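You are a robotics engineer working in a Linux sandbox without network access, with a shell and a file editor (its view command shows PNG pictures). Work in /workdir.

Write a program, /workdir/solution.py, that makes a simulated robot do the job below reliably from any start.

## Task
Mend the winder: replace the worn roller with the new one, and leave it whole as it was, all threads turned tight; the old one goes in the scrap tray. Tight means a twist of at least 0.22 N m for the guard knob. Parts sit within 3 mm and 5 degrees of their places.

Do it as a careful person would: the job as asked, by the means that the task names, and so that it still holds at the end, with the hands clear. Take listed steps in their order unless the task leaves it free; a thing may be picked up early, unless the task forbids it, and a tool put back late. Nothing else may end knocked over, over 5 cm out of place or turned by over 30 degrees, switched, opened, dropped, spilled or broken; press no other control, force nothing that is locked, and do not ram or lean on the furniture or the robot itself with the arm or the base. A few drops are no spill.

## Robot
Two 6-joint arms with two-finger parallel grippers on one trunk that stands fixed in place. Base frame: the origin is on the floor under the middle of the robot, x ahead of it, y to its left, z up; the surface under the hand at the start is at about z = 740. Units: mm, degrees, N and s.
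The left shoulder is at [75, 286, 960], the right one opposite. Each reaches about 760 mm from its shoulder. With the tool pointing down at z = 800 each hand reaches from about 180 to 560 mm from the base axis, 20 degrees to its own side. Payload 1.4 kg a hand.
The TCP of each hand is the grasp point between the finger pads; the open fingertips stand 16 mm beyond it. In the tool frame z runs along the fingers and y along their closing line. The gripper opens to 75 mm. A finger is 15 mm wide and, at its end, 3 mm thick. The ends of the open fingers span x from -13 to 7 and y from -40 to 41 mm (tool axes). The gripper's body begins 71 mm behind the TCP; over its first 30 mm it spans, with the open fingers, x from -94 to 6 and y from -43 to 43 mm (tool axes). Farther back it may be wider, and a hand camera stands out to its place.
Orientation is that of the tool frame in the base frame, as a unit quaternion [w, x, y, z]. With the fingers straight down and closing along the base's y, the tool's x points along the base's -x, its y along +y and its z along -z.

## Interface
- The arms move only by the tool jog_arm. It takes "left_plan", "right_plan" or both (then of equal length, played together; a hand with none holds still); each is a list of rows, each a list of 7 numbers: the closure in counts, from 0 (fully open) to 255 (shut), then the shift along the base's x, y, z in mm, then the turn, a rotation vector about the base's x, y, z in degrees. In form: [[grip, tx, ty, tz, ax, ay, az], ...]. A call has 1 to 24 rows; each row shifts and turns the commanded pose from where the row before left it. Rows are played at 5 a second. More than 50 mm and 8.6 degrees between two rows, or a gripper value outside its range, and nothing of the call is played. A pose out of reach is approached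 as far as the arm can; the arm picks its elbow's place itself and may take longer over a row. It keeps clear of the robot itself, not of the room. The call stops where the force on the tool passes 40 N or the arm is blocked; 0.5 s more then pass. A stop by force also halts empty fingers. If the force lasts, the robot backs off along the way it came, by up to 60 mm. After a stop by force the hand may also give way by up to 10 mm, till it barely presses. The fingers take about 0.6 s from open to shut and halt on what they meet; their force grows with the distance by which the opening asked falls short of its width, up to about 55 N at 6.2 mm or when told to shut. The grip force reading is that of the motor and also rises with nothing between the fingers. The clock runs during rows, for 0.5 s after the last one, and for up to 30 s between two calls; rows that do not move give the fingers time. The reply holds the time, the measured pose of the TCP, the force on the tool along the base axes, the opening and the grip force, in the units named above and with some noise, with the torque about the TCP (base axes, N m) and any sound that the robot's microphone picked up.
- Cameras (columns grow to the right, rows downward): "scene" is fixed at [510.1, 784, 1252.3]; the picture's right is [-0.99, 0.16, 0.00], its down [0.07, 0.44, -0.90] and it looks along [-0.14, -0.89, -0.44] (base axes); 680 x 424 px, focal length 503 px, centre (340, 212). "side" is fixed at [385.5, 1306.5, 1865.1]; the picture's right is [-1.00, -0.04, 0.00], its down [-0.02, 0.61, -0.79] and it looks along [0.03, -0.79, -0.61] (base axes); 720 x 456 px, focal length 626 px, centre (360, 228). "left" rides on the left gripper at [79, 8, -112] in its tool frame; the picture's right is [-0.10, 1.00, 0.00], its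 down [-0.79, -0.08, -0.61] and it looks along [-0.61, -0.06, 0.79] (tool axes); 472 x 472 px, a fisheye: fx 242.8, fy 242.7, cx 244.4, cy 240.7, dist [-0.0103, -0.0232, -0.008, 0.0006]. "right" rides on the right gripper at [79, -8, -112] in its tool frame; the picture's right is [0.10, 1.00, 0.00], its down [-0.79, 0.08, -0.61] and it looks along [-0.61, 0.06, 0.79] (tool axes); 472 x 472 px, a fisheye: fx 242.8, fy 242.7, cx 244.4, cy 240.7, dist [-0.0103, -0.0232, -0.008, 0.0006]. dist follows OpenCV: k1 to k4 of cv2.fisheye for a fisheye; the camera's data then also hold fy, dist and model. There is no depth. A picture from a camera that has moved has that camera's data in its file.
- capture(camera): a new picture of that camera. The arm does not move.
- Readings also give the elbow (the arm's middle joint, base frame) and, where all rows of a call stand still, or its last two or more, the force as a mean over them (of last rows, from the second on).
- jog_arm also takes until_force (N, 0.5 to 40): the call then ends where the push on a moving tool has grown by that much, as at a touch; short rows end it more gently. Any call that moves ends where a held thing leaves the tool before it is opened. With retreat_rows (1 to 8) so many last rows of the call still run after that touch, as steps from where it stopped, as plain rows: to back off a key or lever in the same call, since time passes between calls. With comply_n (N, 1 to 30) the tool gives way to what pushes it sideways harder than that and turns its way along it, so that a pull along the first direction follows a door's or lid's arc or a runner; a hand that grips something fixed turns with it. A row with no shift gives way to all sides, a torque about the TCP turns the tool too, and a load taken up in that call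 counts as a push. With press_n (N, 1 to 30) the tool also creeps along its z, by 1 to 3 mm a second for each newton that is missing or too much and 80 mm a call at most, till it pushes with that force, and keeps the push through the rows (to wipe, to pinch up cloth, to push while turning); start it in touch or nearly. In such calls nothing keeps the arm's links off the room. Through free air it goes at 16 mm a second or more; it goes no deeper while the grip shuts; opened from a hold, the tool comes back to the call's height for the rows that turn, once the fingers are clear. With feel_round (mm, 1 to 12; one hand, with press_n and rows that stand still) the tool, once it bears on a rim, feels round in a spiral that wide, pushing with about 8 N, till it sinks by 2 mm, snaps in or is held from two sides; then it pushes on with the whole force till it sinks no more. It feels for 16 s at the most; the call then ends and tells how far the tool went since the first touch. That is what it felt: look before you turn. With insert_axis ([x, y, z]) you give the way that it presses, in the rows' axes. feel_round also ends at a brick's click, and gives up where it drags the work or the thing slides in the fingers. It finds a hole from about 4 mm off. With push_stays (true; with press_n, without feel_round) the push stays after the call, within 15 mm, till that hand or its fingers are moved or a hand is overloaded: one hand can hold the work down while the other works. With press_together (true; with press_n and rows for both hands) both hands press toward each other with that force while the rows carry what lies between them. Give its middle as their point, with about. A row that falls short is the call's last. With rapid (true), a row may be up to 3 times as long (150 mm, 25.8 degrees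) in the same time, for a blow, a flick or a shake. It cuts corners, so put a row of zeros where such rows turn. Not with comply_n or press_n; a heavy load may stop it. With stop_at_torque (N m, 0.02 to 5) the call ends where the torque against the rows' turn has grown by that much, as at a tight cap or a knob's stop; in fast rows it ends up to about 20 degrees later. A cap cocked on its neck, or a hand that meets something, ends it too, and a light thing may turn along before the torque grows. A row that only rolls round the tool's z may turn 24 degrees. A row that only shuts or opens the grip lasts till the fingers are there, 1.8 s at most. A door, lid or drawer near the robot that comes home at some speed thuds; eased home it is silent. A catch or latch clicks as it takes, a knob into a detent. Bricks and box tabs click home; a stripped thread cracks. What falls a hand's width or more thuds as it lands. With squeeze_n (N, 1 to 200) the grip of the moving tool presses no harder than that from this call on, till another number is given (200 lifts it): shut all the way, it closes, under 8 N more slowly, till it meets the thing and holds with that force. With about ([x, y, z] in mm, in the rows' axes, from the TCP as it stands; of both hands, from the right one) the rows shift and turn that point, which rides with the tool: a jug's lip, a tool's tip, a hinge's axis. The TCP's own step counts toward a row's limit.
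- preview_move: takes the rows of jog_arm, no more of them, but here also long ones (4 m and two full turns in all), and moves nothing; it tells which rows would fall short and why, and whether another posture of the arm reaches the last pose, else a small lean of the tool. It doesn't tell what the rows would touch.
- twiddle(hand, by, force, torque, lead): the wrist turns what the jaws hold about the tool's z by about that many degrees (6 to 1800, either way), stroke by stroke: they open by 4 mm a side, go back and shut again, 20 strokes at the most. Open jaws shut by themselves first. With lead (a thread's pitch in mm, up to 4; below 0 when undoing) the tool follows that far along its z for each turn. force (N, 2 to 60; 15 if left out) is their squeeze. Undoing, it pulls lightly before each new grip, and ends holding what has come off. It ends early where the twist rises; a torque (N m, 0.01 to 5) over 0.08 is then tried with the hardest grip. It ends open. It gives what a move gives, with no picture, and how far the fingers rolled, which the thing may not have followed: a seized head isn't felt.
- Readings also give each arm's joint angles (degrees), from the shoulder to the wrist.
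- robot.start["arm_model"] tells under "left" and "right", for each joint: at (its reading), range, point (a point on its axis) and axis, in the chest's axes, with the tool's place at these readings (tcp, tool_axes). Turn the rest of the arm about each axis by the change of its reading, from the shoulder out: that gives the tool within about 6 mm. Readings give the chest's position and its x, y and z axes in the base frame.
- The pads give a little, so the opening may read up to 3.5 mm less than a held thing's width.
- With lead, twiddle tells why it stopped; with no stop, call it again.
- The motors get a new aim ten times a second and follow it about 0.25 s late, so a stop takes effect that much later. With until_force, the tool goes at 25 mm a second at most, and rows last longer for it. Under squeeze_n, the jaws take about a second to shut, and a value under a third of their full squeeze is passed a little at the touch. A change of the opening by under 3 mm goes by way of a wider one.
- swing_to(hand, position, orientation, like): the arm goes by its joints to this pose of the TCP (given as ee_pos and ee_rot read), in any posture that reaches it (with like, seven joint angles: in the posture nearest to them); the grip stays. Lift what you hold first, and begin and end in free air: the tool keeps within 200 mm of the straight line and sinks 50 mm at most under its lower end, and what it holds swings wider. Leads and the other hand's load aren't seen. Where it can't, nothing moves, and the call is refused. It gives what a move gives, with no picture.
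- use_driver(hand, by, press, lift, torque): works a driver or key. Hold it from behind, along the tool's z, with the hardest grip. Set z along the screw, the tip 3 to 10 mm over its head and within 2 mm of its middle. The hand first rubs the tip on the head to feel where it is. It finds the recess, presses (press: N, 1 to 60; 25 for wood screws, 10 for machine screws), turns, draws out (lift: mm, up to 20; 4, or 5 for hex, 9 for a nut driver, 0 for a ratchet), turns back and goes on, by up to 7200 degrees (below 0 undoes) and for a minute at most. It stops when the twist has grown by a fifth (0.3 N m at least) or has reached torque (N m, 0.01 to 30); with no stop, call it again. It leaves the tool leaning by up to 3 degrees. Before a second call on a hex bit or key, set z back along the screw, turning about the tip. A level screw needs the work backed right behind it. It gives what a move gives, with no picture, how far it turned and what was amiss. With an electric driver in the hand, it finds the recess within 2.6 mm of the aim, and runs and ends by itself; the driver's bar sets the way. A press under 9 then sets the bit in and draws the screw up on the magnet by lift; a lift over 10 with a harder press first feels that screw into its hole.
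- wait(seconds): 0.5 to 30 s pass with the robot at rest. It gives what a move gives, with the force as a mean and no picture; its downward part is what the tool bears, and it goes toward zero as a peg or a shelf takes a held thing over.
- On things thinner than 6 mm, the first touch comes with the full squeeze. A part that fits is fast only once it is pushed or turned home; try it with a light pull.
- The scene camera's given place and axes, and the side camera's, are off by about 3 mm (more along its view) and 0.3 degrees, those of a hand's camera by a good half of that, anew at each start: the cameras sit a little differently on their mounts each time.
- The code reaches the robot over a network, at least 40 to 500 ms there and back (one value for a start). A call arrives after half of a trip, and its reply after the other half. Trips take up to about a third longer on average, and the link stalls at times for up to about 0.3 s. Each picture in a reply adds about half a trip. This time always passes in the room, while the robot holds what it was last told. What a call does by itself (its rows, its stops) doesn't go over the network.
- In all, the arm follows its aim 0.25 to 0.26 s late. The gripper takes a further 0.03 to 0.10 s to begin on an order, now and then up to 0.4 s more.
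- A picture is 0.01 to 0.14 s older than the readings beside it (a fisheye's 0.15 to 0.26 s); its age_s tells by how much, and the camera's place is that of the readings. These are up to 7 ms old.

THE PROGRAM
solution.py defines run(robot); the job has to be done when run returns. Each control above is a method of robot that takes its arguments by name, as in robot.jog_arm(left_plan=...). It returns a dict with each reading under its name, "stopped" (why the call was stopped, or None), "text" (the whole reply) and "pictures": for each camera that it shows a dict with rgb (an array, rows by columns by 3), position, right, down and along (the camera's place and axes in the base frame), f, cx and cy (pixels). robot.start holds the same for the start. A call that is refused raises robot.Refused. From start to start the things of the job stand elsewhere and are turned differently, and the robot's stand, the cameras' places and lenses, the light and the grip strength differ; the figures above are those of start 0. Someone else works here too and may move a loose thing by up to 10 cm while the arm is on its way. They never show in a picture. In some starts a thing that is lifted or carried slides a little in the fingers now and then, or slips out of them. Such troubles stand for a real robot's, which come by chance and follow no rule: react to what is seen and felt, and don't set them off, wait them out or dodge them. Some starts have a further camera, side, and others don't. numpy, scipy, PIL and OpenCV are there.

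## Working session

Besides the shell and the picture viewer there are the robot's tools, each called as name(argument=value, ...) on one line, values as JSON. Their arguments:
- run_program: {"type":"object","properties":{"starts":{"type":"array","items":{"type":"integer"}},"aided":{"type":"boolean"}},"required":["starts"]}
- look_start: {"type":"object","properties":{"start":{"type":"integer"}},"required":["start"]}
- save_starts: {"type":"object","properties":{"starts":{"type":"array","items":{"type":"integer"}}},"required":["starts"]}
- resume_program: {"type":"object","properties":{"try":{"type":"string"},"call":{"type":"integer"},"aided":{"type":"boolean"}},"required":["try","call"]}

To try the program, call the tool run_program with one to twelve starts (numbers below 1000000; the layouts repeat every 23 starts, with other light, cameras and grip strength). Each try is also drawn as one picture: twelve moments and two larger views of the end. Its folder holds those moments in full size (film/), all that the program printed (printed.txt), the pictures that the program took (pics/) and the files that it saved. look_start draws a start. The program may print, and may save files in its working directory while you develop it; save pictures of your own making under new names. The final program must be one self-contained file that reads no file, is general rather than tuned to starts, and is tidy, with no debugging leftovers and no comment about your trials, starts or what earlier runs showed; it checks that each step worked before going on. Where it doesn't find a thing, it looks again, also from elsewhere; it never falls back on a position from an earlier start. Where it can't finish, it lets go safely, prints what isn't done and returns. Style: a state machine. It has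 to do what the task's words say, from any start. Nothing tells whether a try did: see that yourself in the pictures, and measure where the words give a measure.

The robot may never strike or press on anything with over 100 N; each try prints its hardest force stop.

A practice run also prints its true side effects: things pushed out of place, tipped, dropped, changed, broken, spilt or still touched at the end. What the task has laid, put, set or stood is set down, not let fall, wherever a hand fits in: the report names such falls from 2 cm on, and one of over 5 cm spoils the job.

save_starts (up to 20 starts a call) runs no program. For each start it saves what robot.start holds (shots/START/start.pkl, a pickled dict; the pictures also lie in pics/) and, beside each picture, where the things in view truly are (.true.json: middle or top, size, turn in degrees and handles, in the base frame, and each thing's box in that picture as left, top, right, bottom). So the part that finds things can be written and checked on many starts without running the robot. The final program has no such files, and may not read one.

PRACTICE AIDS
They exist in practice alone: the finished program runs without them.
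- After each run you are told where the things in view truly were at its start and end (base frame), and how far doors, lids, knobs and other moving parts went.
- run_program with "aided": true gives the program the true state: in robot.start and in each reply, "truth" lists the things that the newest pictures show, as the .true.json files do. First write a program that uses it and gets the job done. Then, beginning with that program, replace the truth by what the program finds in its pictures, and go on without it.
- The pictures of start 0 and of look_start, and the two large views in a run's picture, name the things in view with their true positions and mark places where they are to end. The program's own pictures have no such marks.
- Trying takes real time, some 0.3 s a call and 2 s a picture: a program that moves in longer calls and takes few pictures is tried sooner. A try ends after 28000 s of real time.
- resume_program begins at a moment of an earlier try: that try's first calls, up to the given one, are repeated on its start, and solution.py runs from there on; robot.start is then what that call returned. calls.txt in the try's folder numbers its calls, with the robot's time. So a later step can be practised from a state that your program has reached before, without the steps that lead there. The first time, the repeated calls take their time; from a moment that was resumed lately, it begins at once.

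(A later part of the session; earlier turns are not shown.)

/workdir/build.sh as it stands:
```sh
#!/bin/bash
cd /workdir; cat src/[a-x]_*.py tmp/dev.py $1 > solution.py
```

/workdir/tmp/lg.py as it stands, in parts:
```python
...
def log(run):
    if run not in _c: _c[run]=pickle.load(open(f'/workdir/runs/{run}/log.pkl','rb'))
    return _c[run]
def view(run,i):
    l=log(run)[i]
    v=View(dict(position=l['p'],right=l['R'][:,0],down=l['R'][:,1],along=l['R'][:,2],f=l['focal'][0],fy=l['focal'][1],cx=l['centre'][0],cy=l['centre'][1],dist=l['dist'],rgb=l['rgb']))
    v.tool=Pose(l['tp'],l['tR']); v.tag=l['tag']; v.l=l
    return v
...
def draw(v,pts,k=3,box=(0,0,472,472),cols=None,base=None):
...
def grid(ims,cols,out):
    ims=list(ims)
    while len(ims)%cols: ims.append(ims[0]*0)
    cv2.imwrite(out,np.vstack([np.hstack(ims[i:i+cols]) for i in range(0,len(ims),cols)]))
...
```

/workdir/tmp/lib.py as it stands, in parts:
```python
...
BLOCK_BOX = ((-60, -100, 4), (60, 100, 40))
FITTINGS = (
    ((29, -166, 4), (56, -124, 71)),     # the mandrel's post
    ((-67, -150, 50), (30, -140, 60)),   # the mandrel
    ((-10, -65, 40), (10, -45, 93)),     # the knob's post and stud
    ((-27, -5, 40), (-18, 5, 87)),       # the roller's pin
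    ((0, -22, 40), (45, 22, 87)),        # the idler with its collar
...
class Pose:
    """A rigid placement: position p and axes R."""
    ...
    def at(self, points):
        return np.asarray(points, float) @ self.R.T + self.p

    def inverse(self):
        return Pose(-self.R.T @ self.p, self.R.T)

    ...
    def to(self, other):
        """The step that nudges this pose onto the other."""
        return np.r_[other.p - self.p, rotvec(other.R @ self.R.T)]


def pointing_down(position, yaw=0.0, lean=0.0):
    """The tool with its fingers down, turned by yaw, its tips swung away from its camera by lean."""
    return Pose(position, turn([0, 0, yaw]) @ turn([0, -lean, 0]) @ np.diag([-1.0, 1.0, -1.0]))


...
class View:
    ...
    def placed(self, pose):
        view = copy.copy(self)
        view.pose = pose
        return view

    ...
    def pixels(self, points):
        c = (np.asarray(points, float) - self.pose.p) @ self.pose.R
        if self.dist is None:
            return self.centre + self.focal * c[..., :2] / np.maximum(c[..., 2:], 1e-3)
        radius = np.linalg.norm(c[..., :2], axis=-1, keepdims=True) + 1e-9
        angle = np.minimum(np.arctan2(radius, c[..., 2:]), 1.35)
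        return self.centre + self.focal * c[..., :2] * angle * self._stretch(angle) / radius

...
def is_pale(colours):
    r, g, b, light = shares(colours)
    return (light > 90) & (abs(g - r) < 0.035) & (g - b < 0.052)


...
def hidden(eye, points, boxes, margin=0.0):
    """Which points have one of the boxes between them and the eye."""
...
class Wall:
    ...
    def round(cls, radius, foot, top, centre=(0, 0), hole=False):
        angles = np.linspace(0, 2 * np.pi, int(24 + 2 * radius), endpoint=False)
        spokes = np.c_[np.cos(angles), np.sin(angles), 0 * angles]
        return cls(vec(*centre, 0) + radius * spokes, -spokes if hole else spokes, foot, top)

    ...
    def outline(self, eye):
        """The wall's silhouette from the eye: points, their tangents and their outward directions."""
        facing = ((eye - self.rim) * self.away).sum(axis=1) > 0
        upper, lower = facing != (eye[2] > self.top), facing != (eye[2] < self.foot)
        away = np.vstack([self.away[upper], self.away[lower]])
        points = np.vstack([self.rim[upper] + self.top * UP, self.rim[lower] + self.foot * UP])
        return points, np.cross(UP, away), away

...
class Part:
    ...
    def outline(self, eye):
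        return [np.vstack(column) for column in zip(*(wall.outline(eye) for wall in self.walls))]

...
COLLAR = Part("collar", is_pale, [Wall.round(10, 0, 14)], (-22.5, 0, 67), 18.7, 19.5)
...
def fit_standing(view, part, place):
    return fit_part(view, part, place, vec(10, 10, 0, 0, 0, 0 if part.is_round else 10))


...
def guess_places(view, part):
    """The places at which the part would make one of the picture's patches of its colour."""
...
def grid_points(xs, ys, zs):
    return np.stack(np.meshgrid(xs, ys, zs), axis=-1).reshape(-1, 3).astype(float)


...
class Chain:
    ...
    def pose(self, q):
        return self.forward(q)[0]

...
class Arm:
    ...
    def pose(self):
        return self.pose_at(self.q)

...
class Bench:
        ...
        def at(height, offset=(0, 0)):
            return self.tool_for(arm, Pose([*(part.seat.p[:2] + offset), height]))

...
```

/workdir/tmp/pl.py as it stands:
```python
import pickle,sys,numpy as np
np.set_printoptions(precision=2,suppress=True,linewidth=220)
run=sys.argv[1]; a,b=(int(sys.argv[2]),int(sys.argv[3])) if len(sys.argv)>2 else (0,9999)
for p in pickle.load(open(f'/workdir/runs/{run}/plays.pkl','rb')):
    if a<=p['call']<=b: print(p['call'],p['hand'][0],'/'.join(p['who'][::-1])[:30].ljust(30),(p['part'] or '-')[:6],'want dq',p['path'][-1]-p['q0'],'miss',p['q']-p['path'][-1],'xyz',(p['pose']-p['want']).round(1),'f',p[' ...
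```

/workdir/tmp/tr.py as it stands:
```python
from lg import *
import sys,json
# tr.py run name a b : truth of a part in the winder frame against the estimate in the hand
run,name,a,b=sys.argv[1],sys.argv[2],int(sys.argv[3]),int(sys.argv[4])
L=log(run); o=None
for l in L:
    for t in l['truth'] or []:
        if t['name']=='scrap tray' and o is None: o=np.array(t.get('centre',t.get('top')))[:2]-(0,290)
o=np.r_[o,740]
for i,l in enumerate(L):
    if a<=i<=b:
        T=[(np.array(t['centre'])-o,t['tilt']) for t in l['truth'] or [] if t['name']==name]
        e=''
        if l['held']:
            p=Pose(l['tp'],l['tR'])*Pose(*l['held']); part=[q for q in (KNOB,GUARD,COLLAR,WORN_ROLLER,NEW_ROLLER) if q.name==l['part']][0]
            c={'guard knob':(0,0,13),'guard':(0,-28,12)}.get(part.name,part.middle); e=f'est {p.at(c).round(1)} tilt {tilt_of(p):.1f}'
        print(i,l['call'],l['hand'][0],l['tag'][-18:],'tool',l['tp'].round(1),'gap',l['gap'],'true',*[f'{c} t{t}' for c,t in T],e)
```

```bash
cd /workdir/tmp; grep -v '^$' ../runs/018_start6/printed.txt | sed -n '/STATE fit_guard/,/STATE fit_knob/p' | cut -c1-150; python tr.py 018_start6 'roller guard' 50 56; python pl.py 018_start6 266 292 | cut -c1-190; for s in 1 3; do grep -v '^$' ../runs/018_start$s/printed.txt | sed -n '/STATE fit_new/,/STATE tighten/p' | grep -v pic | cut -c1-150; done
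```

```text
STATE fit_guard call 261 t 486.8 lag [0.55 1.73 1.69 1.28 1.12 0.99] sag [-0.07 -0.11 -0.3  -0.15  0.09 -0.15]
  pic 50 call 264 r n 145 d 0.8 at [-135.1   -8.1   68.6] 0
  pic 51 call 266 r n 120 d 0.8 at [-137.5   -9.4   23.9] 0
  pic 52 call 273 r n 144 d 0.3 at [-130.5   -9.5   24.5] 0
   grasp guard 0.76 [ 3.41 -1.86  0.   -0.    0.   -0.05] lean 10 yaw 0.3580214731373156 gap 35.8
  pic 53 call 275 r n 112 d 1.2 at [-128.3   -8.8   58.9] 0
   hold guard 0.79 [ 1.88  0.58 -1.44  0.07 -0.26 -0.13]
  pic 54 call 278 r n 163 d 1.0 at [ -4.2   6.4 138.6] 0
   hold guard 0.77 [ 2.06  0.67 -1.65  0.   -0.18 -0.18]
  pic 55 call 280 r n 150 d 1.1 at [  6.6   8.9 123.5] 0
   over True [ 0.11  6.28 94.51]
   in [ 1.4   6.39 82.62] [-1.7, -0.1, -0.5]
   down [-0.23  5.65 83.78] [-0.8, -0.3, -0.7]
STATE fit_knob call 293 t 537.7 lag [0.62 1.68 1.48 1.83 1.14 0.92] sag [-0.22  0.18 -0.43 -0.8   0.19 -0.19]
50 264 r fit_guard find tool [-135.1   -8.1   68.6] gap 52.0 true [-131.  -37.   12.] t0 
51 266 r fit_guard pick_up tool [-137.5   -9.4   23.9] gap 51.7 true [-131.  -37.   12.] t0 
52 273 r fit_guard pick_up tool [-130.5   -9.5   24.5] gap 35.8 true [-128.  -39.   12.] t0 
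53 275 r t_guard check_hold tool [-128.3   -8.8   58.9] gap 35.8 true [-124.  -38.   46.] t1 est [-124.7  -38.6   46.3] tilt 0.5
54 278 r t_guard check_hold tool [ -4.2   6.4 138.6] gap 35.8 true [ -2. -22. 125.] t0 est [ -0.5 -23.3 125.9] tilt 0.6
55 280 r it_guard thread_on tool [  6.6   8.9 123.5] gap 35.8 true [  8. -20. 110.] t2 est [  8.1 -20.2 112.1] tilt 2.1
56 294 r fit_knob fit_knob tool [ -1.4   6.3 146.1] gap 52.5 true [  1. -23.  93.] t0 
267 r pick_up/trim/_nudge            - want dq [-0.5   0.    0.   -1.49  0.    0.  ] miss [ 0.35 -0.05  0.06  1.38 -0.17  0.09] xyz [-6.7  0.1  0.2] f [0.4, 1.0, 1.8]
268 r pick_up/trim/_nudge            - want dq [-0.41  0.    0.   -1.45  0.   -0.24] miss [ 0.24  0.05 -0.06  1.46 -0.21  0.25] xyz [-6.4 -0.2 -0. ] f [-1.1, 0.9, 2.4]
269 r pick_up/trim/_nudge            - want dq [-0.32  0.    0.   -1.42  0.   -0.3 ] miss [ 0.17  0.   -0.02  1.4  -0.27  0.3 ] xyz [-6.1 -0.3  0.2] f [-1.1, -0.4, 2.7]
270 r pick_up/trim/_nudge            - want dq [ 0.    0.    0.   -1.35  0.62  0.  ] miss [ 0.02 -0.01  0.    1.16 -0.43  0.  ] xyz [-5.1 -0.6  0.1] f [-0.8, -0.6, 0.5]
271 r pick_up/trim/_nudge            - want dq [ 0.    0.    0.   -1.16  0.47  0.  ] miss [ 0.   -0.07  0.04  0.38  0.13 -0.  ] xyz [-1.4 -1.   0.3] f [0.2, -0.2, 0.0]
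274 r line/through/follow            guard want dq [-0.   -4.34 -1.5   5.84 -0.   -0.  ] miss [ 0.03 -0.53 -0.5   0.4  -0.02 -0.1 ] xyz [3.1 1.4 4.9] f [0.5, 0.2, -1.2]
276 r travel/swing/follow            guard want dq [ 0.   -6.75 -5.56 12.32  0.    0.  ] miss [-0.21 -0.67 -0.92  0.65 -0.09 -0.1 ] xyz [4.1 0.5 7.6] f [0.2, 0.6, -0.2]
277 r travel/swing/follow            guard want dq [ -3.54  28.36 -48.37  21.22  -0.55  -3.5 ] miss [-0.22 -0.77  0.49 -0.1  -0.17 -0.2 ] xyz [-0.1 -1.6  4. ] f [-2.5, 0.0, -0.7]
279 r line/through/follow            guard want dq [ 0.05  2.3   0.01 -1.63  0.32  0.33] miss [ 0.02 -0.4   0.01 -1.44  0.19 -0.13] xyz [6.6 1.7 3.3] f [0.4, 0.0, -1.1]
281 r thread_on/trim/_nudge          guard want dq [0.   0.   1.64 0.   0.   0.59] miss [-0.09 -0.13  0.32 -0.13 -0.01  0.02] xyz [-0.5 -0.9 -0.4] f [-1.0, -0.9, -1.3]
282 r thread_on/trim/_nudge          guard want dq [ 0.   -0.39  0.    0.   -0.49 -0.62] miss [ 0.01  0.03  0.3  -0.22 -0.21 -0.08] xyz [-0.8  0.4 -1.5] f [2.7, 1.1, -1.0]
283 r thread_on/trim/_nudge          guard want dq [ 0.    0.    0.    0.    0.   -0.23] miss [-0.04  0.1  -0.2   0.11 -0.09 -0.18] xyz [ 0.3 -0.1  0.1] f [0.9, 0.8, -1.4]
284 r thread_on/trim/_nudge          guard want dq [0.   0.   0.   0.   0.   0.14] miss [ 0.01 -0.05  0.1  -0.07 -0.   -0.04] xyz [-0.1 -0.  -0. ] f [1.0, 1.0, -2.5]
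285 r thread_on/trim/_nudge          guard want dq [0.   0.   0.   0.   0.   0.02] miss [ 0.01  0.1  -0.2   0.1  -0.   -0.02] xyz [0.3 0.2 0.1] f [-1.2, 0.5, -1.2]
286 r thread_on/trim/_nudge          guard want dq [ 0.    0.    0.    0.    0.   -0.15] miss [-0.02 -0.05  0.08 -0.05  0.01 -0.15] xyz [-0.  -0.3  0. ] f [-0.3, -0.1, -1.8]
287 r line/through/follow            guard want dq [ 0.15  1.46  0.42 -1.13  0.66  0.84] miss [-0.07 -0.43  0.41 -0.55 -0.15 -0.04] xyz [1.2 0.3 1.6] f [-1.7, -0.1, -0.5]
288 r line/through/follow            guard want dq [ 0.07  0.42 -0.41  0.55  0.15  0.04] miss [-0.02 -0.4   0.09  0.18  0.03 -0.04] xyz [-0.3 -0.4  2.8] f [-0.8, -0.3, -0.7]
289 r line/through/follow            guard want dq [ 0.    0.15  0.49 -0.63  0.    0.  ] miss [-0.02 -0.25 -0.05 -0.12  0.01 -0.  ] xyz [1.3 0.2 2.2] f [0.0, 0.5, 0.7]
290 r line/through/follow            guard want dq [ 0.    0.1   0.32 -0.42  0.    0.  ] miss [-0.03 -0.16 -0.2   0.31  0.01 -0.  ] xyz [ 0.1 -0.3  2.1] f [1.1, 1.5, 1.2]
291 r line/through/follow            guard want dq [ 0.    0.1   0.31 -0.41  0.    0.  ] miss [-0.01 -0.05 -0.38  0.46  0.    0.  ] xyz [ 0.1 -0.1  2.1] f [-0.6, 0.8, 1.5]
STATE fit_new_roller call 194 t 406.6 lag [0.51 1.65 1.5  0.85 0.72 0.95] sag [-0.02  0.39 -0.86 -0.01 -0.09 -0.05]
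   grasp new roller 0.69 [-0.46 -3.01 -0.    0.    0.   -0.  ] lean 5 yaw -0.0 gap 43.3
   hold new roller 0.91 [-0.21  0.11  1.19 -0.03  2.23  0.  ]
   hold new roller 0.94 [ 0.24  0.08  0.66 -0.03  2.42  0.  ]
   over False [-22.07   0.14  87.82]
   in [-22.98  -0.24  74.37] [-4.1, -2.0, -0.9]
   down [-23.14   0.03  42.78] [1.7, 1.7, 1.5]
STATE fit_collar call 224 t 460.0 lag [0.46 1.65 1.28 0.82 0.73 1.05] sag [ 0.03  0.33 -0.68  0.11 -0.11 -0.1 ]
   grasp collar 0.97 [-0.14 -1.79 -0.    0.    0.    0.  ] lean 15 yaw -0.0 gap 18.9
   hold collar 0.93 [ 0.43 -0.06 -0.51 -0.   -0.86  0.  ]
   hold collar 0.67 [ 0.37 -0.02 -0.37 -0.   -0.71  0.  ]
   over True [-22.65   0.28  91.32]
   in [-22.1    0.12  74.43] [-2.6, -1.3, 0.2]
   down [-22.01  -0.11  66.81] [-0.9, 0.3, 0.9]
STATE fit_guard call 247 t 497.3 lag [0.55 1.8  1.24 1.02 0.82 1.16] sag [-0.12  0.22 -0.72  0.   -0.04 -0.15]
   grasp guard 0.75 [-0.01 -1.95  0.   -0.    0.   -0.12] lean 10 yaw -0.16103812912412813 gap 35.3
   hold guard 0.81 [ 1.55  0.53 -1.14  0.1  -0.49 -0.12]
   hold guard 0.84 [ 1.92  0.62 -1.65 -0.06 -0.1  -0.12]
   over True [-0.25  5.78 96.32]
   in [ 1.8   7.17 94.46] [0.3, 0.7, 4.4]
   hold guard 0.79 [ 0.12  0.05 -0.22  0.02  0.1  -0.09]
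   over True [ 0.41  6.22 97.01]
   in [ 3.41  7.72 94.49] [3.3, 2.3, 5.1]
   hold guard 0.7 [ 0.06 -0.05 -0.31  0.09  0.12 -0.08]
   over True [ 1.92  6.25 97.37]
   in [ 3.87  6.95 94.32] [5.0, 3.5, 5.6]
   hold guard 0.69 [ 0.11 -0.03 -0.28  0.1   0.12 -0.11]
   over True [-1.75  5.76 97.47]
   in [-0.63  5.65 82.75] [-0.4, 1.0, 0.2]
   down [-0.05  6.12 84.13] [-1.2, 0.0, -1.1]
STATE fit_knob call 303 t 590.1 lag [0.55 1.75 1.19 1.   0.8  1.16] sag [-0.12  0.49 -0.62 -0.16  0.06 -0.23]
   strokes (np.int64(-60), np.int64(120), 5)
   grasp guard knob 0.86 [-0.44 -3.46 -0.    0.    0.   -0.  ] lean 5 yaw -15.000000000000002 gap 32.5
   hold guard knob 0.92 [-0.23  0.02  0.58  0.    0.46 -0.  ]
   hold guard knob 0.94 [-0.21  0.14  0.6   0.02  0.69 -0.  ]
   over True [ -0.14 -55.37  96.74]
   on [  2.37 -55.43  93.93]
   turned [ -1.47 -57.16  93.71]
   pull 6.4 [1.4, 0.2, 0.4]
   over False [ -0.98 -55.75  95.56]
   on [ -0.48 -55.94  93.4 ]
   turned [ -5.36 -54.24  92.8 ]
   pull 0.2 [-4.9, -1.3, -5.5]
STATE tighten_knob call 348 t 669.9 lag [0.6  1.74 1.06 1.18 0.87 1.04] sag [-0.08  0.37 -0.58 -0.35 -0.01 -0.18]
STATE fit_new_roller call 195 t 411.0 lag [0.6  1.23 0.88 1.09 1.1  0.79] sag [-0.09 -0.28 -0.25  0.24 -0.01 -0.11]
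   grasp new roller 0.77 [ 0.45  1.7  -0.    0.    0.   -0.  ] lean 10 yaw -0.0 gap 43.7
   hold new roller 0.83 [ 0.4  -0.05  0.11  0.05  2.26 -0.01]
   hold new roller 0.9 [ 0.73 -0.05 -0.26  0.05  2.36 -0.01]
   over True [-22.34   0.39  89.67]
   in [-21.99   0.02  71.9 ] [-1.6, 0.5, -1.5]
   down [-21.68  -0.17  41.97] [0.9, 1.5, 0.1]
STATE fit_collar call 220 t 456.4 lag [0.56 1.58 1.2  1.22 1.12 0.77] sag [-0.07 -0.39 -0.27  0.38  0.01 -0.01]
   grasp collar 1.0 [ 0.2   1.94  0.    0.   -0.   -0.  ] lean 15 yaw -0.0 gap 17.8
   hold collar 1.0 [ 0.67  0.01 -0.89 -0.    0.18  0.  ]
   hold collar 0.79 [ 0.67 -0.02 -0.35  0.    1.4  -0.  ]
   over True [-22.09  -0.48  90.24]
   in [-21.77  -0.77  74.06] [-1.1, -0.8, -0.6]
   down [-21.7   -1.05  66.28] [-1.3, -1.7, -0.5]
STATE fit_guard call 241 t 489.8 lag [0.5  1.61 1.2  1.14 1.11 0.82] sag [-0.02 -0.42 -0.27  0.23  0.09  0.04]
   grasp guard 0.7 [ 0.09  1.55  0.   -0.    0.   -0.04] lean 10 yaw -0.05945060083700188 gap 35.7
   hold guard 0.7 [ 1.77  0.43 -1.48  0.09 -0.27 -0.16]
   hold guard 0.77 [ 2.09  0.51 -1.66 -0.01  0.13 -0.15]
   over True [-0.33  6.37 97.08]
   in [ 2.44  7.03 93.39] [4.1, 1.8, 5.4]
   hold guard 0.63 [ 0.29 -0.23 -0.92  0.3   0.34 -0.35]
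   over True [ 0.16  6.39 96.65]
   in [ 3.14  8.3  93.19] [0.3, 0.4, 4.9]
   hold guard 0.73 [ 0.34 -0.2  -0.87  0.32  0.52 -0.29]
   over True [ 1.48  5.51 96.18]
   in [ 4.13  7.11 93.05] [-2.7, 0.3, 3.3]
   hold guard 0.57 [ 0.27 -0.21 -0.97  0.22  0.21 -0.33]
   over True [-1.48  6.25 95.69]
   in [-0.37  6.73 83.9 ] [-1.3, 0.1, -1.2]
   down [-0.08  6.46 83.76] [-0.5, -0.1, -0.9]
STATE fit_knob call 292 t 571.8 lag [0.56 1.57 1.18 0.94 1.1  0.69] sag [-0.07  0.03 -0.52  0.43  0.09 -0.03]
   strokes (np.int64(-60), np.int64(120), 0)
   grasp guard knob 0.91 [ 0.54  2.27 -0.    0.    0.   -0.  ] lean 0 yaw -15.000000000000002 gap 32.4
   hold guard knob 0.94 [-0.22  0.09  1.47  0.01  1.71 -0.  ]
   hold guard knob 0.89 [-0.44  0.06  1.74  0.01  1.77 -0.  ]
   over True [  0.37 -55.04  95.75]
   on [ -1.18 -54.67  92.94]
   turned [  0.4  -54.34  92.04]
   pull 0.5 [-0.9, -0.3, -4.5]
STATE tighten_knob call 313 t 606.6 lag [0.47 1.28 1.12 1.07 1.1  0.75] sag [-0.05  0.03 -0.47  0.3   0.09 -0.02]
```

```bash
cd /workdir && cat > tmp/x.py <<'EOF'
def run(robot):
    st=robot.start
    p0=np.array(st['right_ee_pos']); R0=Rotation.from_quat(np.roll(st['right_ee_rot'],-1)).as_matrix()
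    import re
    for yaw,lean in ((0,0),(0,15),(90,0),(45,0)):
        out=[]
        for x in (200,220,240,250,260,270,280,290):
            a=Pose(p0,R0); b=pointing_down([x,-130,960],yaw,lean)
            rows=[[0,*a.to(b)]]+[[0,0,0,-10,0,0,0]]*22
            t=robot.preview_move(right_plan=rows)['text']
            m=re.search(r'row (\d+)',t)
            if x==240 and yaw==0 and lean==0: print(t[:400])
            out.append((x,960-10*(int(m.group(1))-1) if m else None,'body' in t))
        print(yaw,lean,out)
EOF
./build.sh tmp/x.py; cd tmp; python - <<'EOF'
from lg import *
ims=[]
for i in (42,43,44):
    v=view('018_start9',i); pl=Pose([-40,61,40]); p,sh=fit_standing(v,COLLAR,pl); c=v.pixels(pl.p).astype(int)
    fits=[fit_standing(v,COLLAR,g) for g in guess_places(v,COLLAR)]
    print(i,p.p,sh,[(f[0].p,round(f[1],2)) for f in fits if f[1]>0.3])
    box=(c[0]-50,c[1]-45,c[0]+50,c[1]+55)
    loc=v.placed(p.inverse()*v.pose)
    im=draw(v,[p.at(COLLAR.outline(loc.pose.p)[0])],k=4,box=box); ims.append(im)
    m=is_pale(v.rgb*v.gain)[box[1]:box[3],box[0]:box[2]].astype(np.uint8)*255
    ims.append(cv2.cvtColor(cv2.resize(m,None,fx=4,fy=4),cv2.COLOR_GRAY2BGR))
grid([ims[i] for i in (0,2,4,1,3,5)],3,'/workdir/tmp/o.png')
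EOF
```

```text
42 [-40.3   60.43  40.  ] 0.8181818181818182 [(array([-40.3 ,  60.44,  40.  ]), np.float64(0.82))]
43 [-40.31  61.11  40.  ] 0.5 [(array([-30.86,  68.41,  40.  ]), np.float64(0.5))]
44 [-40.21  60.7   40.  ] 0.25 []
```

run_program(starts=[8], aided=true)

```text
start 8: the program ran to its end; ended at 4 s after 32 calls; force stops 0; side effects: none; picture: runs/021_start8/film.png
truly, at the start (base frame, mm): roller middle [266.0, 12.0, 752.0], turned -24.0 degrees; idler wheel middle [408.0, -50.0, 795.0], turned -90.0 degrees; spacer collar middle [363.0, -50.0, 814.0], turned -90.0 degrees; spacer collar middle [408.0, -50.0, 814.0], turned -90.0 degrees; roller guard middle [385.0, -72.0, 833.0], turned -90.0 degrees; guard knob middle [385.0, -105.0, 838.0], turned -90.0 degrees; worn roller middle [363.0, -50.0, 795.0], turned -90.0 degrees; scrap tray top [385.0, 240.0, 744.0], turned 0.0 degrees; scrap tray middle [385.0, 240.0, 754.0], turned 0.0 degrees
truly, at the end (base frame, mm): roller middle [266.0, 12.0, 752.0], turned -24.0 degrees; idler wheel middle [408.0, -50.0, 795.0], turned -90.0 degrees; spacer collar middle [363.0, -50.0, 814.0], turned -90.0 degrees; spacer collar middle [408.0, -50.0, 814.0], turned -90.0 degrees; roller guard middle [385.0, -72.0, 833.0], turned -90.0 degrees; guard knob middle [385.0, -105.0, 838.0], turned -90.0 degrees; worn roller middle [363.0, -50.0, 795.0], turned -90.0 degrees; scrap tray top [385.0, 240.0, 744.0], turned 0.0 degrees; scrap tray middle [385.0, 240.0, 754.0], turned 0.0 degrees
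right hand would fall short: row 22, 23 (row 22: the arm would meet the robot's body; short by 4.0 mm and 0.0 degrees; no clear posture reaches the last pose from here; it does with the tool turned by [-11.0, 11.0, 0.0] degrees about the base axes)
0 0 [(200, 750, True), (220, 750, True), (240, 750, True), (250, 750, True), (260, None, False), (270, None, False), (280, None, False), (290, None, False)]
0 15 [(200, 770, True), (220, 770, True), (240, 770, True), (250, 770, True), (260, 770, True), (270, 770, True), (280, 770, True), (290, 760, True)]
90 0 [(200, 870, True), (220, 810, True), (240, None, False), (250, None, False), (260, None, False), (270, None, False), (280, None, False), (290, None, False)]
45 0 [(200, 840, True), (220, 750, True), (240, None, False), (250, None, False), (260, None, False), (270, None, False), (280, None, False), (290, None, False)]
```

View /workdir/tmp/o.png

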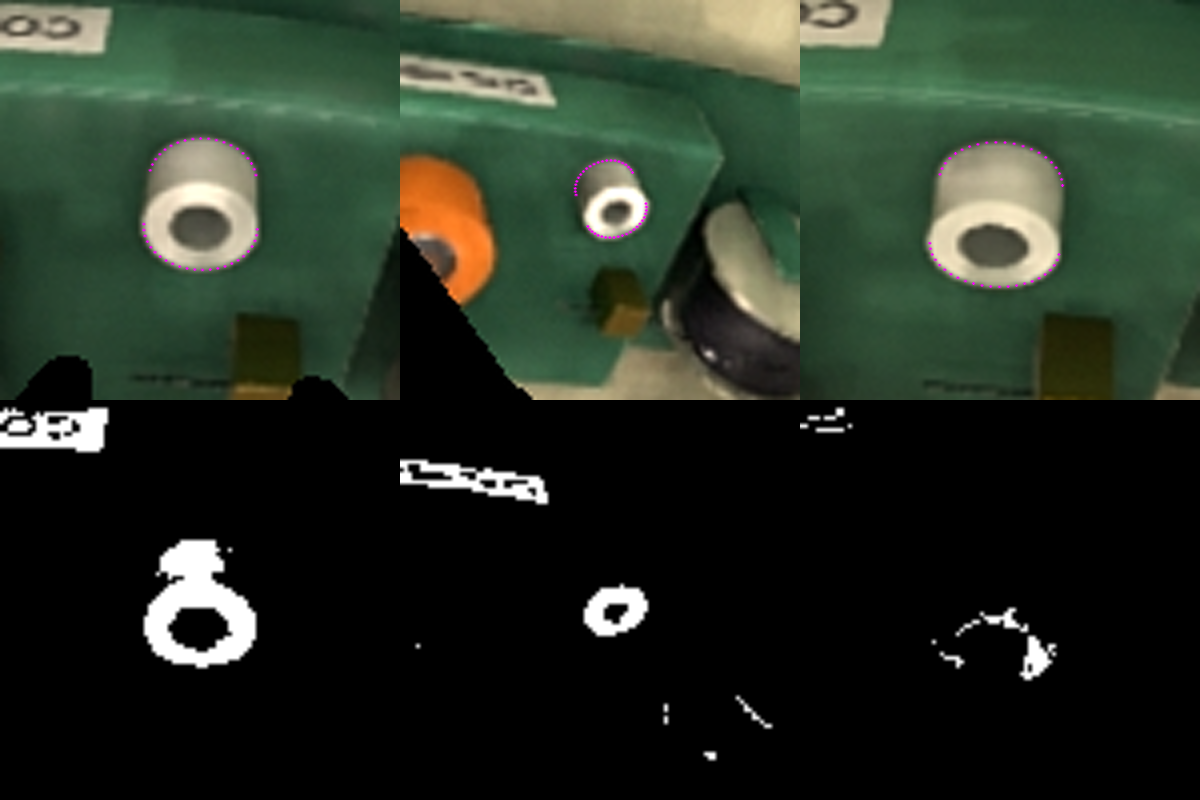

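```bash
cd /workdir/tmp; cat > wb.py <<'EOF'
from lg import *
import glob
def med(v,P):
    P=np.array(P,float); P=P[~hidden(v.pose.p,P,(BLOCK_BOX,)+FITTINGS,2)]
    if len(P)<10: return np.full(3,np.nan)
    c=cv2.remap(v.rgb,v.pixels(P)[None].astype(np.float32),None,cv2.INTER_LINEAR)[0]; c=c[c.sum(1)>30]
    return np.median(c,axis=0) if len(c)>10 else np.full(3,np.nan)
T=grid_points(np.arange(-180,-80,8),np.arange(-300,250,8),(0,))
G=grid_points(np.arange(-55,-35,3),np.arange(-95,95,4),(40.5,))
for r in ('018_start9','018_start1','018_start14'):
    for i in list(range(0,len(log(r)),5)):
        v=view(r,i); t=med(v,T); print(r[-3:],i,v.l['hand'][0],'table',t,t/t.sum(),'green',med(v,G),'gain',v.gain,v.gain/v.gain[1])
EOF
python wb.py | cut -c1-150
```

```text
rt9 0 l table [176.65 172.79 138.97] [0.36 0.35 0.28] green [nan nan nan] gain [1.05 1.   0.98] [1.05 1.   0.98]
rt9 5 r table [125.45 118.96  94.92] [0.37 0.35 0.28] green [nan nan nan] gain [1.3  1.29 1.27] [1.01 1.   0.98]
rt9 10 r table [123.   115.94  90.81] [0.37 0.35 0.28] green [nan nan nan] gain [1.37 1.35 1.34] [1.01 1.   0.99]
rt9 15 r table [134.03 127.06 100.62] [0.37 0.35 0.28] green [nan nan nan] gain [1.23 1.2  1.16] [1.03 1.   0.96]
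rt9 20 r table [152.86 141.28 104.23] [0.38 0.35 0.26] green [nan nan nan] gain [1.13 1.09 1.07] [1.04 1.   0.98]
rt9 25 r table [139.38 129.53  95.81] [0.38 0.36 0.26] green [nan nan nan] gain [1.25 1.19 1.18] [1.05 1.   0.99]
rt9 30 l table [149.32 143.85 111.53] [0.37 0.36 0.28] green [nan nan nan] gain [1.19 1.13 1.12] [1.06 1.   1.  ]
rt9 35 l table [167.4  162.86 128.73] [0.36 0.35 0.28] green [nan nan nan] gain [1.09 1.03 1.03] [1.05 1.   0.99]
rt9 40 r table [124.7  113.53  85.04] [0.39 0.35 0.26] green [nan nan nan] gain [1.39 1.36 1.33] [1.02 1.   0.97]
rt9 45 r table [119.89 108.31  82.58] [0.39 0.35 0.27] green [nan nan nan] gain [1.52 1.5  1.44] [1.02 1.   0.96]
rt1 0 l table [179.78 166.72 135.23] [0.37 0.35 0.28] green [nan nan nan] gain [1.08 1.1  1.1 ] [0.98 1.   1.  ]
rt1 5 r table [182.95 180.15 151.3 ] [0.36 0.35 0.29] green [nan nan nan] gain [0.96 0.92 0.86] [1.05 1.   0.94]
rt1 10 r table [169.75 166.19 137.78] [0.36 0.35 0.29] green [nan nan nan] gain [1.01 0.96 0.91] [1.05 1.   0.95]
rt1 15 r table [173.11 170.04 141.99] [0.36 0.35 0.29] green [nan nan nan] gain [1.01 0.97 0.92] [1.05 1.   0.95]
rt1 20 r table [163.59 155.76 129.15] [0.36 0.35 0.29] green [nan nan nan] gain [1.07 1.03 0.98] [1.04 1.   0.94]
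rt1 25 r table [173.45 164.36 136.97] [0.37 0.35 0.29] green [nan nan nan] gain [1.   0.96 0.91] [1.05 1.   0.95]
rt1 30 l table [167.95 153.06 119.45] [0.38 0.35 0.27] green [nan nan nan] gain [1.08 1.1  1.08] [0.98 1.   0.98]
rt1 35 l table [183.83 166.58 136.17] [0.38 0.34 0.28] green [nan nan nan] gain [0.99 1.02 1.01] [0.97 1.   0.99]
rt1 40 r table [177.05 168.24 138.99] [0.37 0.35 0.29] green [nan nan nan] gain [1.   0.96 0.91] [1.04 1.   0.94]
rt1 45 r table [187.   178.41 148.23] [0.36 0.35 0.29] green [nan nan nan] gain [0.9  0.86 0.82] [1.04 1.   0.95]
rt1 50 r table [157.25 149.78 121.88] [0.37 0.35 0.28] green [nan nan nan] gain [1.15 1.1  1.07] [1.04 1.   0.97]
rt1 55 r table [161.44 158.19 131.32] [0.36 0.35 0.29] green [nan nan nan] gain [1.08 1.03 0.98] [1.05 1.   0.95]
rt1 60 r table [175.   171.62 142.28] [0.36 0.35 0.29] green [nan nan nan] gain [1.01 0.97 0.92] [1.04 1.   0.95]
rt1 65 r table [170.35 172.03 145.87] [0.35 0.35 0.3 ] green [nan nan nan] gain [1.09 1.01 0.94] [1.08 1.   0.93]
rt1 70 r table [176.88 177.79 153.68] [0.35 0.35 0.3 ] green [nan nan nan] gain [1.16 1.07 1.02] [1.08 1.   0.95]
t14 0 l table [160.79 153.34 126.87] [0.36 0.35 0.29] green [nan nan nan] gain [1.32 1.29 1.24] [1.02 1.   0.96]
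t14 5 r table [114.14 114.01  94.9 ] [0.35 0.35 0.29] green [nan nan nan] gain [1.28 1.19 1.09] [1.08 1.   0.92]
t14 10 r table [142.69 144.32 123.9 ] [0.35 0.35 0.3 ] green [nan nan nan] gain [1.21 1.13 1.05] [1.07 1.   0.93]
t14 15 r table [128.79 129.6  108.44] [0.35 0.35 0.3 ] green [nan nan nan] gain [1.31 1.23 1.16] [1.07 1.   0.94]
t14 20 r table [121.99 118.51  95.16] [0.36 0.35 0.28] green [nan nan nan] gain [1.47 1.39 1.34] [1.06 1.   0.97]
t14 25 r table [144.73 144.73 118.2 ] [0.36 0.36 0.29] green [nan nan nan] gain [1.15 1.07 1.03] [1.07 1.   0.96]
t14 30 r table [129.72 129.19 104.78] [0.36 0.36 0.29] green [nan nan nan] gain [1.29 1.21 1.13] [1.07 1.   0.94]
t14 35 l table [147.46 138.61 110.31] [0.37 0.35 0.28] green [nan nan nan] gain [1.23 1.22 1.2 ] [1.01 1.   0.99]
```

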